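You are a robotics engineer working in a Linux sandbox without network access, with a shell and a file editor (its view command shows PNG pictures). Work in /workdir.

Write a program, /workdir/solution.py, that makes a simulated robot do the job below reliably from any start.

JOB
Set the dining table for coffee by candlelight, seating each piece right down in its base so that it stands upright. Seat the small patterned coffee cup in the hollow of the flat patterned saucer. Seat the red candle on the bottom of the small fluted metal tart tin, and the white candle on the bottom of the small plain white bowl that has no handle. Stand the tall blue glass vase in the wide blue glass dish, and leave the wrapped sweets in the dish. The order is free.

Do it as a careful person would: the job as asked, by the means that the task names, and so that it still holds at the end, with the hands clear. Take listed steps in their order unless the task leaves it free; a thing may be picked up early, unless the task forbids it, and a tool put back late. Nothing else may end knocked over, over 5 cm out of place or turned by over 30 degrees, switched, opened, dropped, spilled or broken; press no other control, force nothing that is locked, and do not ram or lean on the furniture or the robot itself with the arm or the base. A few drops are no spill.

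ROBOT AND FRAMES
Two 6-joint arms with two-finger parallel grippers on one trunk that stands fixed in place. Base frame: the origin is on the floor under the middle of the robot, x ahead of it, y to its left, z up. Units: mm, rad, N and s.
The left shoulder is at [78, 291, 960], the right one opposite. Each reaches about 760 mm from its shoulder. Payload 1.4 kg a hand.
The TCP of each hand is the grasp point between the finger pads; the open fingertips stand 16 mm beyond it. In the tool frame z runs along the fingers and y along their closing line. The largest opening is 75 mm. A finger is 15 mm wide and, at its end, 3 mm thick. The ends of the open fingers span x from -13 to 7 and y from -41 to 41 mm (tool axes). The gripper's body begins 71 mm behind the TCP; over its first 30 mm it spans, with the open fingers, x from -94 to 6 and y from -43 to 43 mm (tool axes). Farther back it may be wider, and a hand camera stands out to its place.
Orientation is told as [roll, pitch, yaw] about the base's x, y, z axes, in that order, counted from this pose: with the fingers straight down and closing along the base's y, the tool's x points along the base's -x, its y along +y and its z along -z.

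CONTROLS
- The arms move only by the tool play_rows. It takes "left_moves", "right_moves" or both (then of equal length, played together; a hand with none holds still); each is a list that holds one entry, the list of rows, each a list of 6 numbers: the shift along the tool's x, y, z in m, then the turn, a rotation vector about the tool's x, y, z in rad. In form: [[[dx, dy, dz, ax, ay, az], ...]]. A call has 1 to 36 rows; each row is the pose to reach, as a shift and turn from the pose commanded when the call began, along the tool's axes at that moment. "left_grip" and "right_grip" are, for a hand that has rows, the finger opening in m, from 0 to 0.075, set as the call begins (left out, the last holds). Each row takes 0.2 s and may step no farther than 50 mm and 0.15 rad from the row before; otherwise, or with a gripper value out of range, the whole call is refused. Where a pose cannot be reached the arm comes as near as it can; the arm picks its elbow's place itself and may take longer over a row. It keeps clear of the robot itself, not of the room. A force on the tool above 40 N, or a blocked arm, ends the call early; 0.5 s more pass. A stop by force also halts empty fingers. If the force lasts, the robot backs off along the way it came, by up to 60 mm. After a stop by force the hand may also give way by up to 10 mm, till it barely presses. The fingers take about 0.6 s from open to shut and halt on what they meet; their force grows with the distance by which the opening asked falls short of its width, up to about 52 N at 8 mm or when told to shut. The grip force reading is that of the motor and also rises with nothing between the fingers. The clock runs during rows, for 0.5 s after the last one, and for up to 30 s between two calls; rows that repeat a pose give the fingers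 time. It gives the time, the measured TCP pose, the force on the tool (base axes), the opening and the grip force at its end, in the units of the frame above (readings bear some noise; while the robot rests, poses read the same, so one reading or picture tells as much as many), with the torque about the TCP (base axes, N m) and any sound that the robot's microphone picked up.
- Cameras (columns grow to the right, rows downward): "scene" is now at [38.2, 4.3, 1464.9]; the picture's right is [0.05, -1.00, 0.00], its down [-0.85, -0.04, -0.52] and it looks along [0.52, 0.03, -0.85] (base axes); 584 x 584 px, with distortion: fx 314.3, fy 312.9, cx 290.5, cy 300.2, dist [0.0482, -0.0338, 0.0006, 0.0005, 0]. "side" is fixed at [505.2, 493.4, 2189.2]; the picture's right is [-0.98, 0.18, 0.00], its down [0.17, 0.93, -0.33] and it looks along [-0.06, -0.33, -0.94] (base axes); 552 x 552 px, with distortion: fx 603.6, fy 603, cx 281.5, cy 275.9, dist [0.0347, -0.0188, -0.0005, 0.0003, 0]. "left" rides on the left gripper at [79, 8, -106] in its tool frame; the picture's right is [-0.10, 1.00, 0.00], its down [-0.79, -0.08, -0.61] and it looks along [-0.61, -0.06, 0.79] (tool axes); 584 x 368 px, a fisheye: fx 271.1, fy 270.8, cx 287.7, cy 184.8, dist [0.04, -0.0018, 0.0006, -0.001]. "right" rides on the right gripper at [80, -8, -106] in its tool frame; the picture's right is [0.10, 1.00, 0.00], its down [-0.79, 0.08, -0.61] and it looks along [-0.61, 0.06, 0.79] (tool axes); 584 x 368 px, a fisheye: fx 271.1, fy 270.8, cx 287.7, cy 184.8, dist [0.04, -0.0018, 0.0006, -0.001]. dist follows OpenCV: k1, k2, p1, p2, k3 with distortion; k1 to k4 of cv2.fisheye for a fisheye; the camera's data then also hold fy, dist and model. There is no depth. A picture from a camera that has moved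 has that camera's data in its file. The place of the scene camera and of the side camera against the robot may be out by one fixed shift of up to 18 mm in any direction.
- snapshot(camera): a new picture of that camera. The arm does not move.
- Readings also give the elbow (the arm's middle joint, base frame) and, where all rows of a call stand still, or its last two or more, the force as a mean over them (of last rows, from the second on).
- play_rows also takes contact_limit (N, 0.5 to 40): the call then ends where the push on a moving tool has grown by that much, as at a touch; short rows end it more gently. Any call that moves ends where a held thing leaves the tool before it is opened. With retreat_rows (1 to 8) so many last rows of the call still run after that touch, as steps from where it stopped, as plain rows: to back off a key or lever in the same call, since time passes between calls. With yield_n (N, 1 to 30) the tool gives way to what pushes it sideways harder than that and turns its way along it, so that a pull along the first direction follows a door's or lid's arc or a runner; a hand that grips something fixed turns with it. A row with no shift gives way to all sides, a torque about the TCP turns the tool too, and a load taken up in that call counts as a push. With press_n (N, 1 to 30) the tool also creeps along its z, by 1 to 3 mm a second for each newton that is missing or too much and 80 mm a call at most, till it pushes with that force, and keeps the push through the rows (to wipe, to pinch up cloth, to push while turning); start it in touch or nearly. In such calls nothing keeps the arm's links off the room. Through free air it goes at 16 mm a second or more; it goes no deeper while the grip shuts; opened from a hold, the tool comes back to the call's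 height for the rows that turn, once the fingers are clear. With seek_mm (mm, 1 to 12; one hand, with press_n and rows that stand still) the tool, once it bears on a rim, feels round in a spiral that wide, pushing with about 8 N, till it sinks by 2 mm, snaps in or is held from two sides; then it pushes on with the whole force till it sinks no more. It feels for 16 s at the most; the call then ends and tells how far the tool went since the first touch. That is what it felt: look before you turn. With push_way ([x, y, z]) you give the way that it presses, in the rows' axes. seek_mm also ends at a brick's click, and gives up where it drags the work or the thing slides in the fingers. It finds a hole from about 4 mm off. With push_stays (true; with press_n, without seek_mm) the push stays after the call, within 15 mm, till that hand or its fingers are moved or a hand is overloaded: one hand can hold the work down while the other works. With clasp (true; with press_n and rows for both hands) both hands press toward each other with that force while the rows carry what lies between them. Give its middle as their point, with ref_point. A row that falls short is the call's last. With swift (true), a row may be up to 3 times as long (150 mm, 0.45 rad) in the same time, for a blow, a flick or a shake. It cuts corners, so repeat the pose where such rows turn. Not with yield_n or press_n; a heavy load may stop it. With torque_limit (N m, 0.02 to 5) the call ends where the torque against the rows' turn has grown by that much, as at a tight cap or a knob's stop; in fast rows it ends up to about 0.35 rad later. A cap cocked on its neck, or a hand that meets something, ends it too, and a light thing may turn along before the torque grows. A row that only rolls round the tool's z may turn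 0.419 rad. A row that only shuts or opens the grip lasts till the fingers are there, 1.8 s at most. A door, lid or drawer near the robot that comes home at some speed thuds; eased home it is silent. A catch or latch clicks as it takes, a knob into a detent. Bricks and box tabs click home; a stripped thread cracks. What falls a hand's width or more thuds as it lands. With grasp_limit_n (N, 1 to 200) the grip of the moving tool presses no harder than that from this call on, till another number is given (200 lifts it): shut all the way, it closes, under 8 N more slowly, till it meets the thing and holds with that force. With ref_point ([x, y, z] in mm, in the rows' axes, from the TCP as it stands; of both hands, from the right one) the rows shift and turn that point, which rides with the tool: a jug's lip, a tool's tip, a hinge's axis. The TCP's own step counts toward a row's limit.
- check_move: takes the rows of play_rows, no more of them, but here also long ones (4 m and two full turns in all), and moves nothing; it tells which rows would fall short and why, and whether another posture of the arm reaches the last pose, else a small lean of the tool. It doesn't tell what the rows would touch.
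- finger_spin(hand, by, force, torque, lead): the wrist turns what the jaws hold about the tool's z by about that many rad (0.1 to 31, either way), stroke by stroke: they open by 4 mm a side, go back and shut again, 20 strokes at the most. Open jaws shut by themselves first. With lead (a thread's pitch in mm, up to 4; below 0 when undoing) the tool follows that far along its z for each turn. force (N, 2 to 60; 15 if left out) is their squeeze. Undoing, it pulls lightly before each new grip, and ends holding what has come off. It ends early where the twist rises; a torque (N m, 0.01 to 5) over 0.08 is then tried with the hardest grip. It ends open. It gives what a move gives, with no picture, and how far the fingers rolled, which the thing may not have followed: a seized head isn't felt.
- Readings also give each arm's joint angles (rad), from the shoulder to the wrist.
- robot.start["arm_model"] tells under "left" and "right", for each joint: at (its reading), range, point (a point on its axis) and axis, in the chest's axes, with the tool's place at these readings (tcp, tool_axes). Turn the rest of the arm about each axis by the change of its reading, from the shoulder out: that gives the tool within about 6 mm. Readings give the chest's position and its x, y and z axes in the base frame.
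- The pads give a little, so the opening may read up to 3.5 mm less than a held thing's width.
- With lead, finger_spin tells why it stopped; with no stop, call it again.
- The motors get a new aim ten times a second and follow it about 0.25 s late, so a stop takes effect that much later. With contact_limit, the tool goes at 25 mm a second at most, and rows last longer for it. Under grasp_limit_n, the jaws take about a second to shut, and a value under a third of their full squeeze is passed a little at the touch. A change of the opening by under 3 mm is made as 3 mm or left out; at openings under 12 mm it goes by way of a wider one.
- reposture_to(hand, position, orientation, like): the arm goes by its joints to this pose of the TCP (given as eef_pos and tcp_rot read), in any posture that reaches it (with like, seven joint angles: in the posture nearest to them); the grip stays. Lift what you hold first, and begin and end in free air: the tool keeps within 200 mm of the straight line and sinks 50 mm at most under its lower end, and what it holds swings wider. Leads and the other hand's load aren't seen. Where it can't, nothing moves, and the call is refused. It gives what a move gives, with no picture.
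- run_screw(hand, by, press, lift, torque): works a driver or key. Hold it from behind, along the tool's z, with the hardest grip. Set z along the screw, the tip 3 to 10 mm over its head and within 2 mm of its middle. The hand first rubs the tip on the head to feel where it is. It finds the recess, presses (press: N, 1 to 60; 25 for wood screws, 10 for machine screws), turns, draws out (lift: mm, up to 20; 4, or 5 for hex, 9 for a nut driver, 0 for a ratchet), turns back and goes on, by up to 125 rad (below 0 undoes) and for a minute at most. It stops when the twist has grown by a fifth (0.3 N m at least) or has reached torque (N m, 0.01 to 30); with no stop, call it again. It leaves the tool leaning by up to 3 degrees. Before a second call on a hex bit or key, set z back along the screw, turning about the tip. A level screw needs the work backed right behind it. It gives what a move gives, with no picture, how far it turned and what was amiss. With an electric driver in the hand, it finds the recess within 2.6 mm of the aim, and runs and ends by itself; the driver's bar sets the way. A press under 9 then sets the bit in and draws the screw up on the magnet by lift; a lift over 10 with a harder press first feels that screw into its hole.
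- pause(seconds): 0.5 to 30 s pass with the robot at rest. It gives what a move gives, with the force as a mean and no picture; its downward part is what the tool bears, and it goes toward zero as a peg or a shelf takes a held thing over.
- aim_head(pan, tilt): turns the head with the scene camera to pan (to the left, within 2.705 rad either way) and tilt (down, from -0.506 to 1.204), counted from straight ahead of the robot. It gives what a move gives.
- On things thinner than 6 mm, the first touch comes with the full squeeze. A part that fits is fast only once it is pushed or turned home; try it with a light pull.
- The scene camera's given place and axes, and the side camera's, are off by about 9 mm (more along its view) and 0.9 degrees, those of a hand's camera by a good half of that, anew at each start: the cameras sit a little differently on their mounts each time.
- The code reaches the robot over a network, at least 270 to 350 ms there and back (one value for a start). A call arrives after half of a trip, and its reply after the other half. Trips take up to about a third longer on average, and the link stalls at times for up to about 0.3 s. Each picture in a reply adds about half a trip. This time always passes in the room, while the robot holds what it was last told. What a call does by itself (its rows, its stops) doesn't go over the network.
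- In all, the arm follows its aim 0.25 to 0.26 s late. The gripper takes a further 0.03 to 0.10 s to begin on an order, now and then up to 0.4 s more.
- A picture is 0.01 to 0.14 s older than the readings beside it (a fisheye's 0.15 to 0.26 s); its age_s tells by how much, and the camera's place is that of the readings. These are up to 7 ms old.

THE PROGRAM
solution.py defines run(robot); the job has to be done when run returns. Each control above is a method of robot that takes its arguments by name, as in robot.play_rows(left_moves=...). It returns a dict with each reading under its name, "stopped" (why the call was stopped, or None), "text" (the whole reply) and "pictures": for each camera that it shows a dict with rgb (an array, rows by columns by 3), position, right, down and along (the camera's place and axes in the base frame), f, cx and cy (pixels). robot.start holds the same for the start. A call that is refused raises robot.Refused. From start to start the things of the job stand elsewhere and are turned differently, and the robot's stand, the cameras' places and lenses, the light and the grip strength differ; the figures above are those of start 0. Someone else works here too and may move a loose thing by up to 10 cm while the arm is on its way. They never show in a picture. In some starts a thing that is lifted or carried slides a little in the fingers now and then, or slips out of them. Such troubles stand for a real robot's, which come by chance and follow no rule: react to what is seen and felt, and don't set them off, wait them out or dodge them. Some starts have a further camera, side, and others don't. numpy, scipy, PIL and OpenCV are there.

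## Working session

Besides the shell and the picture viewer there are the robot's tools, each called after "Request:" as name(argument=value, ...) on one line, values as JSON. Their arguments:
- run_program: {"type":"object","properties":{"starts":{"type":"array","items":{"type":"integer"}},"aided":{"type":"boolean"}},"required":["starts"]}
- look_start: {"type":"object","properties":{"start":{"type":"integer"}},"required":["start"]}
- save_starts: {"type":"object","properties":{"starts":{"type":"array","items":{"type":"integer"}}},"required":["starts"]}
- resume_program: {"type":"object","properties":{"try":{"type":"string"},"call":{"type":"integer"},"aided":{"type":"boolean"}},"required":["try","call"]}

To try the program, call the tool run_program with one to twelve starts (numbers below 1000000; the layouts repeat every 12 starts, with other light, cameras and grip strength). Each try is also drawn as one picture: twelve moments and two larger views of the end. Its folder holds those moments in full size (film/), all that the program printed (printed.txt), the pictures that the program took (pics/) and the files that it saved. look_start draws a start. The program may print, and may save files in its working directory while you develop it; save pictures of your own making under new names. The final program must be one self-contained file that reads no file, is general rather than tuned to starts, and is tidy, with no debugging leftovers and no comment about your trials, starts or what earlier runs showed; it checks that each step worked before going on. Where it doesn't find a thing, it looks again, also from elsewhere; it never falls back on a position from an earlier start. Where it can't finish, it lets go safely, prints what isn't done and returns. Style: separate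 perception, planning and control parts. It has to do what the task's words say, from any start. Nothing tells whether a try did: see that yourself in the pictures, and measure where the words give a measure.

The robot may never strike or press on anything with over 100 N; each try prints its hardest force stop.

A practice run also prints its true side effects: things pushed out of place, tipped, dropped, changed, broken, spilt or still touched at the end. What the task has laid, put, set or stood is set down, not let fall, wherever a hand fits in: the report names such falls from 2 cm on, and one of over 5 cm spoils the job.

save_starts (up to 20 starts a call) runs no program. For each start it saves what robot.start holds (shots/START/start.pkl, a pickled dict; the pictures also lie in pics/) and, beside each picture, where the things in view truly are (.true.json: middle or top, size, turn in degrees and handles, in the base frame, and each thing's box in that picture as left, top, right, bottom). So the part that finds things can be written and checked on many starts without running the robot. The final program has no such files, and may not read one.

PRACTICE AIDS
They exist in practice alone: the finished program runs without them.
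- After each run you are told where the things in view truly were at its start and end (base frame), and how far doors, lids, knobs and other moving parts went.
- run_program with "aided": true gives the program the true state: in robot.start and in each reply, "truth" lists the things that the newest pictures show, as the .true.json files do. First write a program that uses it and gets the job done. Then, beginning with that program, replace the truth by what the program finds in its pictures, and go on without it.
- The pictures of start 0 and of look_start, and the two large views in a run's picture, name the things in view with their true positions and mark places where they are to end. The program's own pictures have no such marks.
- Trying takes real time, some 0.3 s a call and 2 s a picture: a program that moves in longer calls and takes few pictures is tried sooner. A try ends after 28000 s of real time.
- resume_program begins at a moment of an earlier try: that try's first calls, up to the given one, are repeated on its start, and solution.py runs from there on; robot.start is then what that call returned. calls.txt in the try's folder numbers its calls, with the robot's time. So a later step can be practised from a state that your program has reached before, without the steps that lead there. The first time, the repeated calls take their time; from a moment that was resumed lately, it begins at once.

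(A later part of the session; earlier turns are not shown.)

```bash
cd /workdir; cat src/c_survey.py src/d_lookout.py
```

```text
# ======================================================================================
# Perception: all pictures together
# ======================================================================================

ARM_ERRORS = [0.04] * 6 + [0.02] * 3 + [3.0] * 3        # joint offsets, sag under gravity, shift of the shoulder
ARM_WOBBLE = np.array([1.5, 1.5, 2, 4, 4, 4]) / 1000    # what these leave unexplained in one posture
SCENE_ERRORS = [12.0] * 3 + [0.015] * 3
SCENE_WOBBLE = np.array([0.3] * 3 + [0.0005] * 3)
ON_TABLE = (60, 60, 0.3, 0.003, 0.003, 0.003)           # how free a thing is to differ from its first pose
NUDGED = (3, 3, 0.3, 0.003, 0.003, 0.003)
SET_DOWN = (5, 5, 2, 0.06, 0.06, 0.06)
FALLEN = (15, 15, 6, 0.15, 0.15, 0.15)


class Unknown:
    """Numbers that the survey adjusts; sigma tells how far from zero they are likely to be."""

    def __init__(self, sigma):
        self.sigma = np.array(sigma, float)
        self.value = np.zeros(len(self.sigma))


class Mark:
    """A thing for as long as it stays put."""

    def __init__(self, name, pose, freedom):
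        self.name, self.first, self.drift = name, pose, Unknown(freedom)
        self.rough = False          # whether it was seen from too far to tell how it lies
        self.confirmed = False      # whether it has shown beyond doubt
        self.misses = 0             # in how many pictures in a row it should have shown and did not
        self.votes = 0.0            # what its pictures say on where its handle or its wick is

    @property
    def pose(self):
        return self.first.moved(self.drift.value, SHAPES[self.name].middle)


class TrueArm:
    """An arm as it truly is, which is some degrees from how its motors read."""

    def __init__(self, side, chain):
        self.side, self.chain = side, chain
        self.errors = Unknown(ARM_ERRORS)
        self.mount = None           # the camera's place and axes in tool axes
        self.last_shot = None

    def offset_rates(self, q):
        """How the joint offsets and the sag terms add to the joint angles."""
        tcp, _, points, axes = self.chain.forward(q)
        weight = (points[..., 4:5, :] + tcp[..., None, :]) / 2
        levers = (np.cross(weight - points, -UP) * axes).sum(-1) / 400
        return np.concatenate([np.eye(6) + 0 * levers[..., None], levers[..., None] * np.eye(6)[:, 1:4]], -1)

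    def offsets(self, q):
        offsets = self.offset_rates(q) @ self.errors.value[:9]
        if self.last_shot is not None:
            nearness = np.exp(-np.square((q - self.last_shot.q) / 0.4).sum(-1, keepdims=True))
            offsets = offsets + nearness * self.last_shot.wobble.value
        return offsets

    def pose(self, q):
        """The true TCP, tool axes and joint places for read joint angles."""
        tcp, frame, points, _ = self.chain.forward(q + self.offsets(q))
        return tcp + self.errors.value[9:], frame, points

    def reading_for(self, tcp, frame, seed=None):
        """The joint angles to be read with the tool truly at these poses, and whether they exist."""
        true, met = self.chain.inverse(tcp - self.errors.value[9:], frame, seed)
        q = true - self.offsets(true)
        return true - self.offsets(q), met


class Shot:
    """One picture in the survey: what it shows and where its camera was."""

    def __init__(self, errors, wobble):
        self.errors, self.wobble, self.sightings = errors, Unknown(wobble), []


class SceneShot(Shot):
    def __init__(self, errors, picture, looseness):
        super().__init__(errors, looseness * SCENE_WOBBLE)
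        self.eye, self.frame = picture.eye, picture.frame

    def camera(self):
        """The camera's place and axes, and how they shift and turn with errors and wobble."""
        error = self.errors.value + self.wobble.value
        return self.eye + error[:3], turn(error[3:]) @ self.frame, np.hstack([np.eye(6), np.eye(6)])


class HandShot(Shot):
    def __init__(self, arm, q, looseness):
        super().__init__(arm.errors, looseness * ARM_WOBBLE)
        self.arm, self.q, self.offset_rates = arm, q, arm.offset_rates(q)

    def camera(self):
        true = self.q + self.offset_rates @ self.errors.value[:9] + self.wobble.value
        tcp, frame, points, axes = self.arm.chain.forward(true)
        eye = tcp + frame @ self.arm.mount[0]
        rates = np.c_[np.cross(axes, eye - points), axes].T
        rates = np.hstack([rates @ self.offset_rates, np.eye(6, 3), rates])
        return eye + self.errors.value[9:], frame @ self.arm.mount[1], rates


def softened(fit):
    """A fit's normal equations, allowing for errors in the shapes that no picture averages out."""
    damping = np.linalg.inv(np.eye(6) + fit.normal @ spread_of(0.3, 0.3, 0.015))
    normal = damping @ fit.normal
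    return (normal + normal.T) / 2, damping @ fit.pull


def view_rates(mark, eye, rates):
    """How a mark shifts and turns against a camera with the shot's errors, its wobble and the mark's drift."""
    lever = np.eye(6)
    lever[:3, 3:] = -skew(mark.pose.at(SHAPES[mark.name].middle) - eye)
    return np.hstack([-lever @ rates, np.eye(6)])


class Sighting:
    """A mark as one picture shows it, kept in the camera's axes."""

    def __init__(self, mark, fit, picture):
        normal, pull = softened(fit)
        root = np.linalg.cholesky(normal + np.linalg.inv(spread_of(300, 300, 3)))
        self.mark, self.seen = mark, fit.pose.within(picture.eye, picture.frame)
        self.root, self.target = root.T @ turned_twice(picture.frame), np.linalg.solve(root, pull)

    def miss(self, eye, frame):
        """The disagreement with the survey, in units of this sighting's own uncertainty."""
        step = self.mark.pose.within(eye, frame).step_from(self.seen, SHAPES[self.mark.name].middle)
        return self.root @ step - self.target


class Survey:
    """Adjusts the places of the things and the errors of arms and cameras to all sightings."""

    def __init__(self):
        self.scene_errors = Unknown(SCENE_ERRORS)
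        self.marks, self.shots = {}, []
        self._columns, self._covariance = {}, None

    @property
    def things(self):
        return {name: mark.pose for name, mark in self.marks.items()}

    def place(self, name, pose, freedom=ON_TABLE):
        self.marks[name] = Mark(name, pose, freedom)
        return self.marks[name]

    def all_marks(self):
        """The marks of now and of earlier."""
        return [*self.marks.values(), *(sighting.mark for shot in self.shots for sighting in shot.sightings)]

    def _columns_of(self, shot, mark):
        return np.concatenate([self._columns[unknown] for unknown in (shot.errors, shot.wobble, mark.drift)])

    def solve(self, rounds=4):
        unknowns = [unknown for shot in self.shots for unknown in (shot.errors, shot.wobble)]
        unknowns = list(dict.fromkeys(unknowns + [mark.drift for mark in self.all_marks()]))
        ends = np.cumsum([len(unknown.sigma) for unknown in unknowns])
        self._columns = dict(zip(unknowns, np.split(np.arange(ends[-1]), ends[:-1])))
        stiffness = np.concatenate([unknown.sigma for unknown in unknowns]) ** -2
        for leniency in 12 * 6.0 ** np.arange(rounds)[::-1]:
            values = np.concatenate([unknown.value for unknown in unknowns])
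            normal, pull = np.diag(stiffness), -stiffness * values
            for shot in self.shots:
                eye, frame, rates = shot.camera()
                for sighting in shot.sightings:
                    miss = sighting.miss(eye, frame)
                    rows = sighting.root @ turned_twice(frame.T) @ view_rates(sighting.mark, eye, rates)
                    weight = 1 / (1 + miss @ miss / (leniency if shot is self.shots[-1] else 12))
                    columns = self._columns_of(shot, sighting.mark)
                    normal[np.ix_(columns, columns)] += weight * rows.T @ rows
                    pull[columns] -= weight * rows.T @ miss
            self._covariance = np.linalg.inv(normal)
            values = values + self._covariance @ pull
            for unknown, columns in self._columns.items():
                unknown.value = values[columns]

    def spread(self, shot, mark):
        """Covariance of a mark's shift and turn against the camera of a shot."""
        eye, _, rates = shot.camera()
        rates, columns = view_rates(mark, eye, rates), self._columns_of(shot, mark)
        return rates @ self._covariance[np.ix_(columns, columns)] @ rates.T

    def doubt(self, shot, mark):
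        """How far from its expected place a mark may well show in a shot, across the line of sight."""
        way = unit(mark.pose.at(SHAPES[mark.name].middle) - shot.camera()[0])
        across = np.eye(3) - np.outer(way, way)
        return float(np.sqrt(np.linalg.eigvalsh(across @ self.spread(shot, mark)[:3, :3] @ across).max()))


# ======================================================================================
# Perception: looking
# ======================================================================================

SLIDES = range(-8, 33, 4)                                       # how a held piece may shift down its own axis
SWINGS = [0.14 * step for step in range(-5, 6) if step]         # and turn round the closing line
HEAD_AHEAD = (0.0, 0.9)                                         # pan and tilt
HANDLE_ANGLES = np.radians(np.arange(0, 360, 5))
TABLE_TOP = np.array([640.0, 0.0]), (260, 620)                  # middle and half size of where things may stand
SURE = {"saucer": 0.28, "white candle": 0.33, "vase": 0.33, "cup": 0.42, "tin": 0.42, "red candle": 0.45,
        "bowl": 0.47, "dish": 0.5}                              # the outline score that leaves no doubt
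VAGUE = 7.0                                                     # a thing's place in a view is in doubt from here on
LIKELY = 0.75                                                   # the share of it that will do where a thing is expected


class Held:
    """A piece in the fingers, with its pose in tool axes.

    The first picture only tells how the piece looks as it was taken; what counts is a clear change from that.
    """

    def __init__(self, name, pose):
        self.name, self.pose = name, pose
        self._taken, self._look, self._first_share = pose, None, 0.0

    @property
    def slide(self):
        """How far the piece has slid down in the fingers."""
        return (self._taken.foot - self.pose.foot) @ self.pose.axis

    def _fit(self, picture, guess, others):
        along = np.r_[guess.axis, 0, 0, 0]
        return track(picture, self.name, guess, others, spread_of(1.5, 1.5, 0.02) + 100 * np.outer(along, along), 8)

    def _search(self, picture, tcp, frame, others, swings):
        """The best fit among all the poses that the piece may have slid and swung to."""
        leads = []
        for slide, swing in product(SLIDES, swings):
            pose = Pose(self._look.at(-slide), self._look.axis).carried(tcp, frame @ turn([0, swing, 0]))
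            outline = Outline(picture, self.name, pose, others)
            if len(outline) >= 12:
                leads.append((outline.match_map(picture, 6).max(), pose))
        leads.sort(key=lambda lead: -lead[0])
        return max((self._fit(picture, pose, others) for _, pose in leads[:3]), key=score_of, default=None)

    def observe(self, picture, tcp, frame, others):
        """Follow the piece in a picture of the hand's own camera."""
        picture = picture.clearest_for(self.name)
        fit = self._fit(picture, (self._look or self.pose).carried(tcp, frame), others)
        if fit is None or fit.share < 0.65 * self._first_share:
            return
        if self._look is None:
            self._look = fit.pose.within(tcp, frame) if fit.score > SURE[self.name] else self.pose
            self._first_share = fit.share
            return
        slid = self._search(picture, tcp, frame, others, [0])
        fit = slid if score_of(slid) > fit.score + 0.07 else fit
        if fit.score < 0.42 and self.name != "vase":
            swung = self._search(picture, tcp, frame, others, SWINGS)
            fit = swung if score_of(swung) > fit.score + 0.15 else fit
        look, middle = fit.pose.within(tcp, frame), SHAPES[self.name].middle
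        change = look.step_from(self._look, middle)
        slide = change[:3] @ self.pose.axis
        if fit.score > 0.45 and abs(change[4]) > 0.1:
            self.pose, self._look = self.pose.moved(change, middle), look
        elif fit.score > 0.45 and not -4 < slide < 6:
            self.pose, self._look = Pose(self.pose.at(slide), self.pose.axis), look


class Lookout:
    """Takes pictures and keeps the survey up to date with them."""

    def __init__(self, robot, arms):
        self.robot, self.arms, self.survey = robot, arms, Survey()
        self.dropped = set()        # the pieces that may not be standing
        self.overview = None
        self._head_turned = False
        self._given_mounts, self._finger_fits = {}, {side: [] for side in arms}
        for side, arm in arms.items():
            camera = Picture(robot.start["pictures"][side])
            tcp, frame, _, _ = arm.chain.forward(arm.q)
            arm.true.mount = self._given_mounts[side] = (camera.eye - tcp) @ frame, frame.T @ camera.frame

    @property
    def handle(self):
        """The direction of the cup's handle, or None."""
        cup = self.survey.marks.get("cup")
        if cup is None or np.isscalar(cup.votes):
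            return None
        return HANDLE_ANGLES[ndimage.gaussian_filter1d(cup.votes, 1, mode="wrap").argmax()]

    def aim_head(self, pan, tilt):
        self.robot.aim_head(pan=pan, tilt=tilt)
        self._head_turned = (pan, tilt) != HEAD_AHEAD

    def look(self, camera, *wanted):
        """Take a picture; wanted things are searched for if they are not where they were. Returns what it shows."""
        picture = Picture(self.robot.snapshot(camera=camera)["pictures"][camera])
        shot = self._scene_shot(picture) if camera == "scene" else self._hand_shot(picture, self.arms[camera])
        self.survey.shots.append(shot)
        self._adjust(picture, shot, rounds=1)
        self._block_arms(picture, camera)
        if camera != "scene" and (held := self.arms[camera].held):
            held.observe(picture, *self._tool_behind(picture, self.arms[camera]), self._others(picture, held.name))
        self._follow_marks(picture, shot)
        missing = [name for name in wanted if self._is_missing(picture, shot, name)]
        self._find(picture, shot, missing)
        seen = {sighting.mark.name for sighting in shot.sightings}
        for name, mark in list(self.survey.marks.items()):
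            mark.misses = 0 if name in seen else mark.misses + (name in missing)
            if mark.misses >= 2:
                del self.survey.marks[name]
        for name in seen & self.survey.marks.keys():
            self._vote(picture, self.survey.marks[name])
        if camera == "scene":
            self.overview = picture
        elif shot.sightings:
            self.arms[camera].true.last_shot = shot
        return seen

    def calibrated(self, side):
        errors = self.arms[side].true.errors
        return sum(len(shot.sightings) for shot in self.survey.shots if shot.errors is errors) >= 4

    def is_bare(self, foot, radius):
        """Whether the last scene picture shows nothing but cloth around this place."""
        points = foot + np.vstack([share * radius * heading(np.arange(25) / 4) for share in (0.3, 0.6, 1.0)])
        pixels = self.overview.project(points)
        seen = self.overview.shows(pixels) & unhidden(self.overview, points, self.survey.things)
        colours = self.overview.sample(pixels)[seen] / self.overview.cloth
        foreign = (colours.min(1) < 0.6 * colours.max(1)) | (colours.max(1) < 0.4)
        return seen.mean() > 0.6 and foreign.sum() <= 1

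    def _scene_shot(self, picture):
        return SceneShot(self.survey.scene_errors, picture, 15 if self._head_turned else 1)

    def _hand_shot(self, picture, arm):
        eye, axes = self._given_mounts[arm.side]
        frame = picture.frame @ axes.T
        arm.read_pose(picture.eye - frame @ eye, frame)
        if arm.held is None and len(self._finger_fits[arm.side]) < 4:
            self._calibrate_mount(picture, arm)
        return HandShot(arm.true, arm.q, 4 if arm.friction.weight > HEAVY else 1)

    def _calibrate_mount(self, picture, arm):
        picture.eye, picture.frame = self._given_mounts[arm.side]
        quality = fit_fingers(picture, arm.width)
        if quality > 0.25:
            fits = self._finger_fits[arm.side]
            fits.append((picture.eye, picture.frame))
            arm.true.mount = np.median([eye for eye, _ in fits], 0), orthonormal(np.median([f for _, f in fits], 0))

    def _adjust(self, picture, shot, rounds=4):
        self.survey.solve(rounds)
        picture.eye, picture.frame, _ = shot.camera()

    def _block_arms(self, picture, camera):
        for side, arm in self.arms.items():
            if side == camera:
                block_gripper(picture, *self._tool_behind(picture, arm), arm.width)
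            else:
                picture.block_spheres(*arm_spheres(side, arm.width, *arm.true.pose(arm.q)))

    @staticmethod
    def _tool_behind(picture, arm):
        """The TCP and tool axes of the hand whose camera took the picture."""
        frame = picture.frame @ arm.true.mount[1].T
        return picture.eye - frame @ arm.true.mount[0], frame

    def _tool_in(self, picture, arm):
        tcp, frame, _ = arm.true.pose(arm.q)
        own = np.linalg.norm(picture.eye - tcp - frame @ arm.true.mount[0]) < 50
        return self._tool_behind(picture, arm) if own else (tcp, frame)

    def _others(self, picture, name):
        """The poses of all things but one, those in the hands included."""
        things = self.survey.things
        for arm in self.arms.values():
            if arm.held:
                things[arm.held.name] = arm.held.pose.carried(*self._tool_in(picture, arm))
        things.pop(name, None)
        return things

    def _follow_marks(self, picture, shot):
        """Sight the marks where they are expected, and renew those that are off.

        Of those whose place in the picture is in doubt, only the plainest is taken at a time.
        """
        for _ in range(6):
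            doubts = {mark: self.survey.doubt(shot, mark) for mark in self.survey.marks.values() if not mark.rough}
            fits = {mark: fit for mark in doubts if (fit := self._track(picture, shot, mark, doubts[mark]))}
            vague = sorted((mark for mark in fits if doubts[mark] > VAGUE), key=lambda m: fits[m].score / SURE[m.name])
            shot.sightings = [Sighting(mark, fit, picture) for mark, fit in fits.items() if mark not in vague[:-1]]
            feet = {mark: picture.project(mark.pose.foot) for mark in fits}
            self._adjust(picture, shot)
            if not vague and all(np.linalg.norm(picture.project(m.pose.foot) - feet[m]) < 4 for m in fits):
                break
        for sighting in list(shot.sightings):
            mark, sure = sighting.mark, fits[sighting.mark].score > SURE[sighting.mark.name]
            if np.linalg.norm(sighting.miss(picture.eye, picture.frame)) < 5:
                mark.confirmed |= sure
            elif sure and fits[mark].share > 0.45:
                sighting.mark = self._mark(mark.name, sighting.seen.carried(picture.eye, picture.frame))
                sighting.mark.confirmed = True
                self._adjust(picture, shot)
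            else:
                shot.sightings.remove(sighting)

    def _mark(self, name, pose):
        """Note a thing that has shown at a new place: on the table, in its base, or fallen over."""
        if pose.fallen:
            return self.survey.place(name, pose, FALLEN)
        base = self.survey.things.get(BASE_OF.get(name))
        if base and gap(pose.foot, base.foot) < 0.6 * SHAPES[BASE_OF[name]].radius:
            return self.survey.place(name, Pose(np.r_[pose.foot[:2], seat_in(BASE_OF[name], base).foot[2]]), SET_DOWN)
        return self.survey.place(name, Pose(np.r_[pose.foot[:2], TABLE]))

    def _track(self, picture, shot, mark, doubt):
        name, others = mark.name, self._others(picture, mark.name)
        reach = int(np.clip(3 * doubt / picture.mm_per_pixel(mark.pose.at(SHAPES[name].middle)) + 3, 4, 80))
        spread = self.survey.spread(shot, mark) + spread_of(1.5, 1.5, 0.015)
        view = picture.clearest_for(name)
        fit = track(view, name, mark.pose, others, spread, reach)
        if score_of(fit) < LIKELY * SURE[name] or fit.share < 0.3:
            return None
        return fit if doubt < VAGUE or view is not picture or looks_like(picture, name, fit.pose, others) else None

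    def _is_missing(self, picture, shot, name):
        """Whether a thing is unknown, or should show plainly and does not."""
        if any(arm.held and arm.held.name == name for arm in self.arms.values()):
            return False
        mark = self.survey.marks.get(name)
        return mark is None or (all(sighting.mark is not mark for sighting in shot.sightings)
                                and Outline(picture, name, mark.pose, self._others(picture, name)).share > 0.4)

    def _find(self, picture, shot, names):
        """Search for these things and give each the place that suits it best."""
        places, scores = [], {}
        for name in names:
            others = {other: pose for other, pose in self._others(picture, name).items() if other not in names}
            area = (self.survey.marks[name].pose.foot, (130, 130)) if name in self.survey.marks else TABLE_TOP
            if name in self.dropped:
                fits = search_dropped(picture, name, others, *area)
            else:
                fits = search(picture, name, Pose(TABLE * UP), others, *area, spread_of(15, 6, 0.03))
            if base := others.get(BASE_OF.get(name)):
                seated = track(picture, name, seat_in(BASE_OF[name], base), others, np.diag(np.square(SET_DOWN)), 6)
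                fits += [seated] if seated and seated.score > 1.15 * SURE[name] else []
            for fit in sorted(fits, key=lambda fit: fit.score):
                if fit.score > SURE[name]:
                    same = [i for i, foot in enumerate(places) if gap(foot, fit.pose.foot) < 40]
                    places += [] if same else [fit.pose.foot]
                    scores[name, same[0] if same else len(places) - 1] = fit
        table = [[scores[name, i].score if (name, i) in scores else 0 for i in range(len(places))] for name in names]
        if places:
            for row, i in zip(*linear_sum_assignment(table, maximize=True)):
                if fit := scores.get((names[row], i)):
                    mark = self._mark(names[row], fit.pose)
                    mark.rough = mark.name in self.dropped and picture.mm_per_pixel(fit.pose.foot) > 1
                    shot.sightings.append(Sighting(mark, fit, picture))
            self._adjust(picture, shot)

    def _vote(self, picture, mark):
        """Gather what the outline doesn't tell: where the cup's handle is, and which end of a fallen candle is its top."""
        pose, weight = mark.pose, picture.mm_per_pixel(mark.pose.foot) ** -0.5
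        if mark.name == "cup":
            mark.votes = mark.votes + weight * handle_evidence(picture, pose, HANDLE_ANGLES)
        elif SHAPES[mark.name] is CANDLE and pose.fallen and not mark.rough:
            mark.votes += weight * wick_evidence(picture, mark.name, pose, self._others(picture, mark.name))
            if mark.votes < 0:
                self.survey.place(mark.name, Pose(pose.at(CANDLE.height), -pose.axis), FALLEN).votes = -mark.votes
```

```bash
cd /workdir; cat src/e_plan.py
```

```text
# ======================================================================================
# Planning
# ======================================================================================

@dataclass(frozen=True)
class Grip:
    """How a piece is taken and let go. A stand-off is (up, back) from the grasp."""
    holds: tuple                # the arguments of grasp_at, the handiest first
    stand_offs: tuple           # where the hand stops to look on its way in; it leaves the same way
    width: float
    weight: float
    force: float
    release: float              # the opening that lets go
    aim: float                  # how well the piece is centred before it goes down
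    tolerance: float            # how far off centre it may end


def holds_from_above(height):
    """Holds at that height; the more the fingers slant, the nearer their tips they pinch, and the higher they stay."""
    slants = ((22, 0), (14, 0), (6, 0), (30, 2), (36, 4), (42, 5), (46, 5), (50, 6), (53, 7), (56, 7), (59, 7), (62, 7))
    return tuple((slant, max(height, slant - 21.5), short) for slant, short in slants)


def holds_for_righting(name):
    """Further holds for a fallen piece: from which it can be stood up with the hand turned round, or laid anew."""
    shape = SHAPES[name]
    return tuple((sign * slant, shape.height - 9 if slant < 70 else shape.middle, sign * 7)
                 for slant in (40, 48, 56, 75, 90, 105, 120, 135) for sign in (-1, 1))


FROM_ABOVE, FROM_THE_SIDE = ((80, 35), (44, 8)), ((25, 190), (20, 120), (10, 60))
GRIPS = {
    "vase": Grip(((85, 163), (80, 158), (90, 168), (73, 158), (95, 172)), FROM_THE_SIDE,
                 width=42, weight=6, force=45, release=WIDE_OPEN, aim=4, tolerance=18),
    "red candle": Grip(holds_from_above(34), FROM_ABOVE,
                       width=40, weight=0.6, force=25, release=51, aim=1.4, tolerance=5),
    "white candle": Grip(holds_from_above(30), FROM_ABOVE,
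                         width=40, weight=0.6, force=25, release=51, aim=1.4, tolerance=5),
    "cup": Grip(holds_from_above(37), FROM_ABOVE,
                width=55, weight=0.9, force=22, release=WIDE_OPEN, aim=1.7, tolerance=7),
}
BERTH = 24                      # how wide of all things a hand travels; it also allows for a piece sliding down in it
YAWS = np.radians(np.arange(-180, 180, 10))
CLEAR, GRAZING = 1.5, -3.0      # the least room for the hand at a piece: as a rule, and where there is no choice
EASY_REACH = 752                # from the axis of an arm's first joint
MAP_BELOW = 150                 # a distance map begins this far below the thing's foot


@lru_cache
def distance_map(name):
    """The signed distance from a thing over height and radius, in steps of 1 mm."""
    shape = SHAPES[name]
    z, r = np.mgrid[-MAP_BELOW:400, 0:330]
    outside = np.interp(z, *np.array(shape.profile).T)
    solid = (z >= 0) & (z <= shape.height) & (r <= outside)
    if shape.seat is not None:
        solid &= (z <= shape.seat) | (r > outside - 3)
    if shape is CANDLE:
        solid |= (z >= 0) & (z <= shape.height + 9) & (r <= 1)
    return ndimage.distance_transform_edt(~solid) - ndimage.distance_transform_edt(solid)


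def distance_to(name, pose, points):
    local, table = (points - pose.foot) @ pose.frame, distance_map(name)
    rows = np.clip(local[..., 2] + MAP_BELOW + 0.5, 0, table.shape[0] - 1).astype(int)
    return table[rows, np.minimum(np.hypot(local[..., 0], local[..., 1]) + 0.5, table.shape[1] - 1).astype(int)]


def surface_points(name, pose):
    ring = heading(np.arange(16) * np.pi / 8)
    return np.vstack([ring * r + z * UP for z, r in SHAPES[name].profile]) @ pose.frame.T + pose.foot


def grasp_at(slant, height, short=0):
    """A piece's pose in tool axes: the fingers slant so many degrees, the TCP is so high and so short of its axis."""
    return Pose(np.zeros(3)).within(np.array([-short, 0, height]), tool_frame(0, np.radians(slant)))


def tool_for(grasp, target, yaw, stand_off=(0, 0)):
    """TCP and tool axes that bring a piece, held as grasp says, to the target; yaw may be an array."""
    across = unit(np.array([0, 1, 0]) - grasp.axis[1] * grasp.axis)
    level = np.array([np.cross(across, grasp.axis), across, grasp.axis])
    frame = target.frame @ turn(np.multiply.outer(yaw, UP)) @ level
    return stood_off(target.foot - frame @ grasp.foot, frame, stand_off), frame


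def stood_off(tcp, frame, stand_off):
    up, back = stand_off
    ahead = unit(np.cross(frame[..., 1], UP))
    return tcp + up * np.cross(ahead, frame[..., 1]) - back * ahead


def lift_over(name, base=None):
    """The stand-off at which a piece waits over its place: above the rim, if its base is a narrow one."""
    narrow = base and SHAPES[base].radius < SHAPES[name].radius + 50
    return BERTH + (SHAPES[base].height - SHAPES[base].seat if narrow else 4), 0


def straight(start, end, spacing=10):
    """Poses along the straight way between two tool poses."""
    twist = turn_of(end[1] @ start[1].T)
    length = max(np.linalg.norm(end[0] - start[0]), 250 * np.linalg.norm(twist))
    share = np.linspace(0, 1, 2 + int(length / spacing))[:, None]
    return start[0] + share * (end[0] - start[0]), turn(share * twist) @ start[1]


def joint_margin(chain, q):
    """How far the joints are from their stops, and the elbow from being stretched."""
    return np.minimum(q - chain.limits[:, 0] - [0, 0, 0.1, 0, 0, 0], chain.limits[:, 1] - q).min(-1)


@dataclass
class Plan:
    """Which hand takes a piece how, and where it puts it: in its base, or at a spot on the way there."""
    name: str
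    side: str
    grasp: Pose
    yaw: float
    opening: float
    spot: Pose = None


class Planner:
    """Finds grasps, places and routes that are in reach and clear of the things."""

    def __init__(self, lookout, arms):
        self.lookout, self.survey, self.arms = lookout, lookout.survey, arms

    def room(self, arm, q, opening, things, held=None):
        """For each posture, how far each part of the arm and of what it holds is from the table and the things."""
        tcp, frame, joints = arm.true.pose(q)
        centres, radii = arm_spheres(arm.side, opening, tcp, frame, joints)
        if held:
            points = surface_points(held.name, held.pose)
            centres = np.concatenate([centres, points @ np.swapaxes(frame, -1, -2) + tcp[..., None, :]], -2)
            radii = np.r_[radii, np.zeros(len(points))]
        room = centres[..., 2] - TABLE
        for name, pose in things.items():
            room = np.minimum(room, distance_to(name, pose, centres))
        cup, handle = self.survey.marks.get("cup"), self.lookout.handle
        if handle is not None and "cup" in things and gap(things["cup"].foot, cup.pose.foot) < 1:
            for swing in (-0.15, 0.15):
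                for height in (24, 38):
                    ball = cup.pose.at(height) + 40 * cup.pose.frame @ heading(handle + swing)
                    room = np.minimum(room, np.linalg.norm(centres - ball, axis=-1) - 10)
        return room - radii

    def best_yaw(self, arm, name, grasp, target, opening, lift, least_room):
        """The cost and the yaw of the best way to have a piece at the target; the cost is inf if there is none."""
        bearing = azimuth(target.foot - arm.chain.pivot)
        _, frame = tool_for(grasp, target, bearing + YAWS)
        twist, tilt = np.arccos(np.clip(frame[:, :, 1] @ heading(bearing + np.pi / 2), -1, 1)), frame[:, 2, 1]
        handy = (twist < 2.15) & (np.abs(tilt) < 0.55) & (frame[:, 2, 2] < 0.2)
        if not handy.any() or gap(target.foot, arm.chain.pivot) > EASY_REACH + 50:
            return np.inf, 0.0
        yaw, cost = bearing + YAWS[handy], (np.square(twist) + 4 * np.square(tilt))[handy]
        poses = [tool_for(grasp, target, yaw, off) for off in (lift, (0, 0), *GRIPS[name].stand_offs)]
        q, met = arm.true.reading_for(*(np.array(part) for part in zip(*poses)))
        margin = np.where(met, joint_margin(arm.chain, q), -1).min(0)
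        usable = margin > 0.03
        if not usable.any():
            return np.inf, 0.0
        room = self.room(arm, q[1:, usable], opening, {**self.survey.things, name: target}).min(0)
        cost = (cost[usable] + 2 * np.exp(-margin[usable] / 0.12) + 0.5 * np.exp(-room / 6).sum(-1)
                + np.where(room.min(-1) > least_room, 0, np.inf))
        return cost.min(), yaw[usable][cost.argmin()]

    def seat(self, name):
        """Where a piece is to stand in its base: in the middle, or a little short of it at the end of the reach."""
        middle = seat_in(BASE_OF[name], self.survey.things[BASE_OF[name]]).foot
        way = (middle - self.nearest_arm(middle).chain.pivot) * [1, 1, 0]
        return Pose(middle - unit(way) * np.clip(np.linalg.norm(way) - EASY_REACH, 0, 0.6 * GRIPS[name].tolerance))

    def yaw_to_put(self, arm, target, base):
        """The yaw with which to set the held piece down, or None."""
        name = arm.held.name
        cost, yaw = self.best_yaw(arm, name, arm.held.pose, target, GRIPS[name].release, lift_over(name, base), GRAZING)
        return yaw if cost < np.inf else None

    def plan(self, name):
        """How to get a piece to its base, or to a spot on the way there; None if there is no way."""
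        grip, base, pose = GRIPS[name], BASE_OF[name], self.survey.things[name]
        in_base = gap(pose.foot, self.survey.things[base].foot) < SHAPES[base].radius
        opening = grip.release if in_base or pose.fallen else WIDE_OPEN
        holds = grip.holds + (holds_for_righting(name) if pose.fallen else ())

        def ways(target, opening, lift=lift_over(name), least_room=CLEAR):
            """For each hand and hold that will do there, the cost and the yaw."""
            found = {(side, hold): self.best_yaw(arm, name, grasp_at(*hold), target, opening, lift, least_room)
                     for side, arm in self.arms.items() for hold in holds}
            return {way: best for way, best in found.items() if best[0] < np.inf}

        def cheapest(here, goals):
            """The cost, the way and the spot of the best move to one of the goals."""
            moves = [(here[way][0] + there[way][0] + onward + 0.25 * min(holds.index(way[1]), 12), way, spot)
                     for onward, spot, there in goals for way in here if way in there]
            return min(moves, key=lambda move: move[0], default=(np.inf, None, None))

        picks = ways(pose, opening, least_room=GRAZING if in_base else CLEAR)
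        goals = [(0, None, ways(self.seat(name), grip.release, lift_over(name, base)))]
        for spots in self._stages(name, pose):
            if picks and cheapest(picks, goals)[0] == np.inf:
                stops = [ways(spot, opening) for spot in spots]
                goals = [(cheapest(stop, goals)[0] + 0.1 * rank, spots[rank], stop) for rank, stop in enumerate(stops)]
        cost, way, spot = cheapest(picks, goals)
        return Plan(name, way[0], grasp_at(*way[1]), picks[way][1], opening, spot) if cost < np.inf else None

    def _stages(self, name, pose):
        """Where a piece may be put on the way, counted back from its base: standing, and before that lying."""
        if not pose.fallen:
            return [self.free_spots(name, np.array([500, 0]), 16)]
        spots = self.free_spots(name, self.nearest_arm(pose.foot).chain.pivot, 8)
        return [spots, [lying(name, spot.foot, toward) for spot in spots[:4] for toward in np.arange(2, 11) * np.pi / 6]]

    def nearest_arm(self, place):
        return min(self.arms.values(), key=lambda arm: gap(place, arm.chain.pivot))

    def close_views(self, arm, place):
        """Tool poses from which a hand's camera sees a place from near by, from up to three sides."""
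        views = []
        for yaw in azimuth(place - arm.chain.pivot) + np.array([0, 0.7, -0.7]):
            frames = np.array([tool_frame(yaw, slant) for slant in np.arange(0, 1.1, 0.15)])
            tcps = stood_off(np.r_[place[:2], TABLE], frames, (110, 35))
            q, met = arm.true.reading_for(tcps, frames)
            room = self.room(arm, q, WIDE_OPEN, self.survey.things).min(-1)
            good = np.flatnonzero(met & (joint_margin(arm.chain, q) > 0.1) & (room > 15))
            views += [(tcps[i], frames[i]) for i in good[:1]]
        return views

    def free_spots(self, name, near, count):
        """Places on bare cloth among the things where a piece could stand, the nearest to near first."""
        shape, things = SHAPES[name], self.survey.things
        table = cv2.convexHull(np.vstack([mark.pose.foot + SHAPES[mark.name].profile[0][1] * heading(np.arange(12) / 2)
                                          for mark in self.survey.all_marks()])[:, :2].astype(np.float32))
        body = surface_points(name, Pose(np.zeros(3)))
        spots = []
        for foot in sorted((np.array([x, y, TABLE]) for x in range(380, 800, 20) for y in range(-600, 601, 20)),
                           key=lambda foot: gap(foot, near)):
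            if (cv2.pointPolygonTest(table, (foot[0], foot[1]), True) > shape.profile[0][1] - 10
                    and all(gap(foot, spot.foot) > 30 for spot in spots)
                    and all(distance_to(other, pose, body + foot).min() > 14
                            and gap(foot, pose.foot) > SHAPES[other].radius + 10
                            for other, pose in things.items() if other != name)
                    and self.lookout.is_bare(foot, shape.radius)):
                spots.append(Pose(foot))
                if len(spots) == count:
                    break
        return spots

    def path(self, arm, start, end, seed):
        """The postures along a straight way, and whether the arm can take them all."""
        q, met = arm.true.reading_for(*straight(start, end), seed)
        return q, met.all() and joint_margin(arm.chain, q[1:]).min() > -0.05 and np.abs(np.diff(q, axis=0)).max() < 0.4

    def route(self, arm, goal):
        """The shortest clear path to a tool pose, rising and drawing back at either end as need be."""
        start, things = arm.pose, self.survey.things
        end, _ = arm.true.reading_for(*goal)

        def room_at(q):
            return self.room(arm, q, arm.width, things, arm.held).min(-1)

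        ends, end_rooms = np.array([start[0], goal[0]]), room_at(np.array([arm.q, end]))

        def tightest(q):
            """The least room on a path, apart from where it draws steadily clear of a tight end."""
            room, tcp = room_at(q), arm.true.pose(q)[0]
            drawing_clear = (end_rooms - 2 + 0.15 * np.linalg.norm(tcp[:, None] - ends, axis=-1)).min(1)
            return np.where(room < drawing_clear, room, np.inf).min()

        def exits(pose, seed):
            found = []
            for up, back in product((0, 25, 55, 100, 170, 250), (0, 60, 130, 220)):
                via = stood_off(*pose, (up, back)), pose[1]
                q, possible = self.path(arm, pose, via, seed)
                if possible or up == back == 0:
                    found.append((via, q, tightest(q), np.hypot(up, back)))
            return found

        pairs = sorted(product(exits(start, arm.q), exits(goal, end)),
                       key=lambda pair: pair[0][3] + pair[1][3] + np.linalg.norm(pair[0][0][0] - pair[1][0][0]))
        best, best_room = None, 3
        for (first, out, out_room, _), (last, back, back_room, _) in pairs:
            if min(out_room, back_room) > best_room:
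                between, possible = self.path(arm, first, last, (out[-1] + back[-1]) / 2)
                between = between if possible else np.linspace(out[-1], back[-1], 2 * len(between))
                room = min(out_room, back_room, tightest(between))
                if room > best_room:
                    best, best_room = np.vstack([arm.q, out[1:], between[1:], back[-2::-1]]), room
                if room >= BERTH:
                    break
        if best is None:
            raise Trouble(f"the {arm.side} hand has no clear route")
        return best
```

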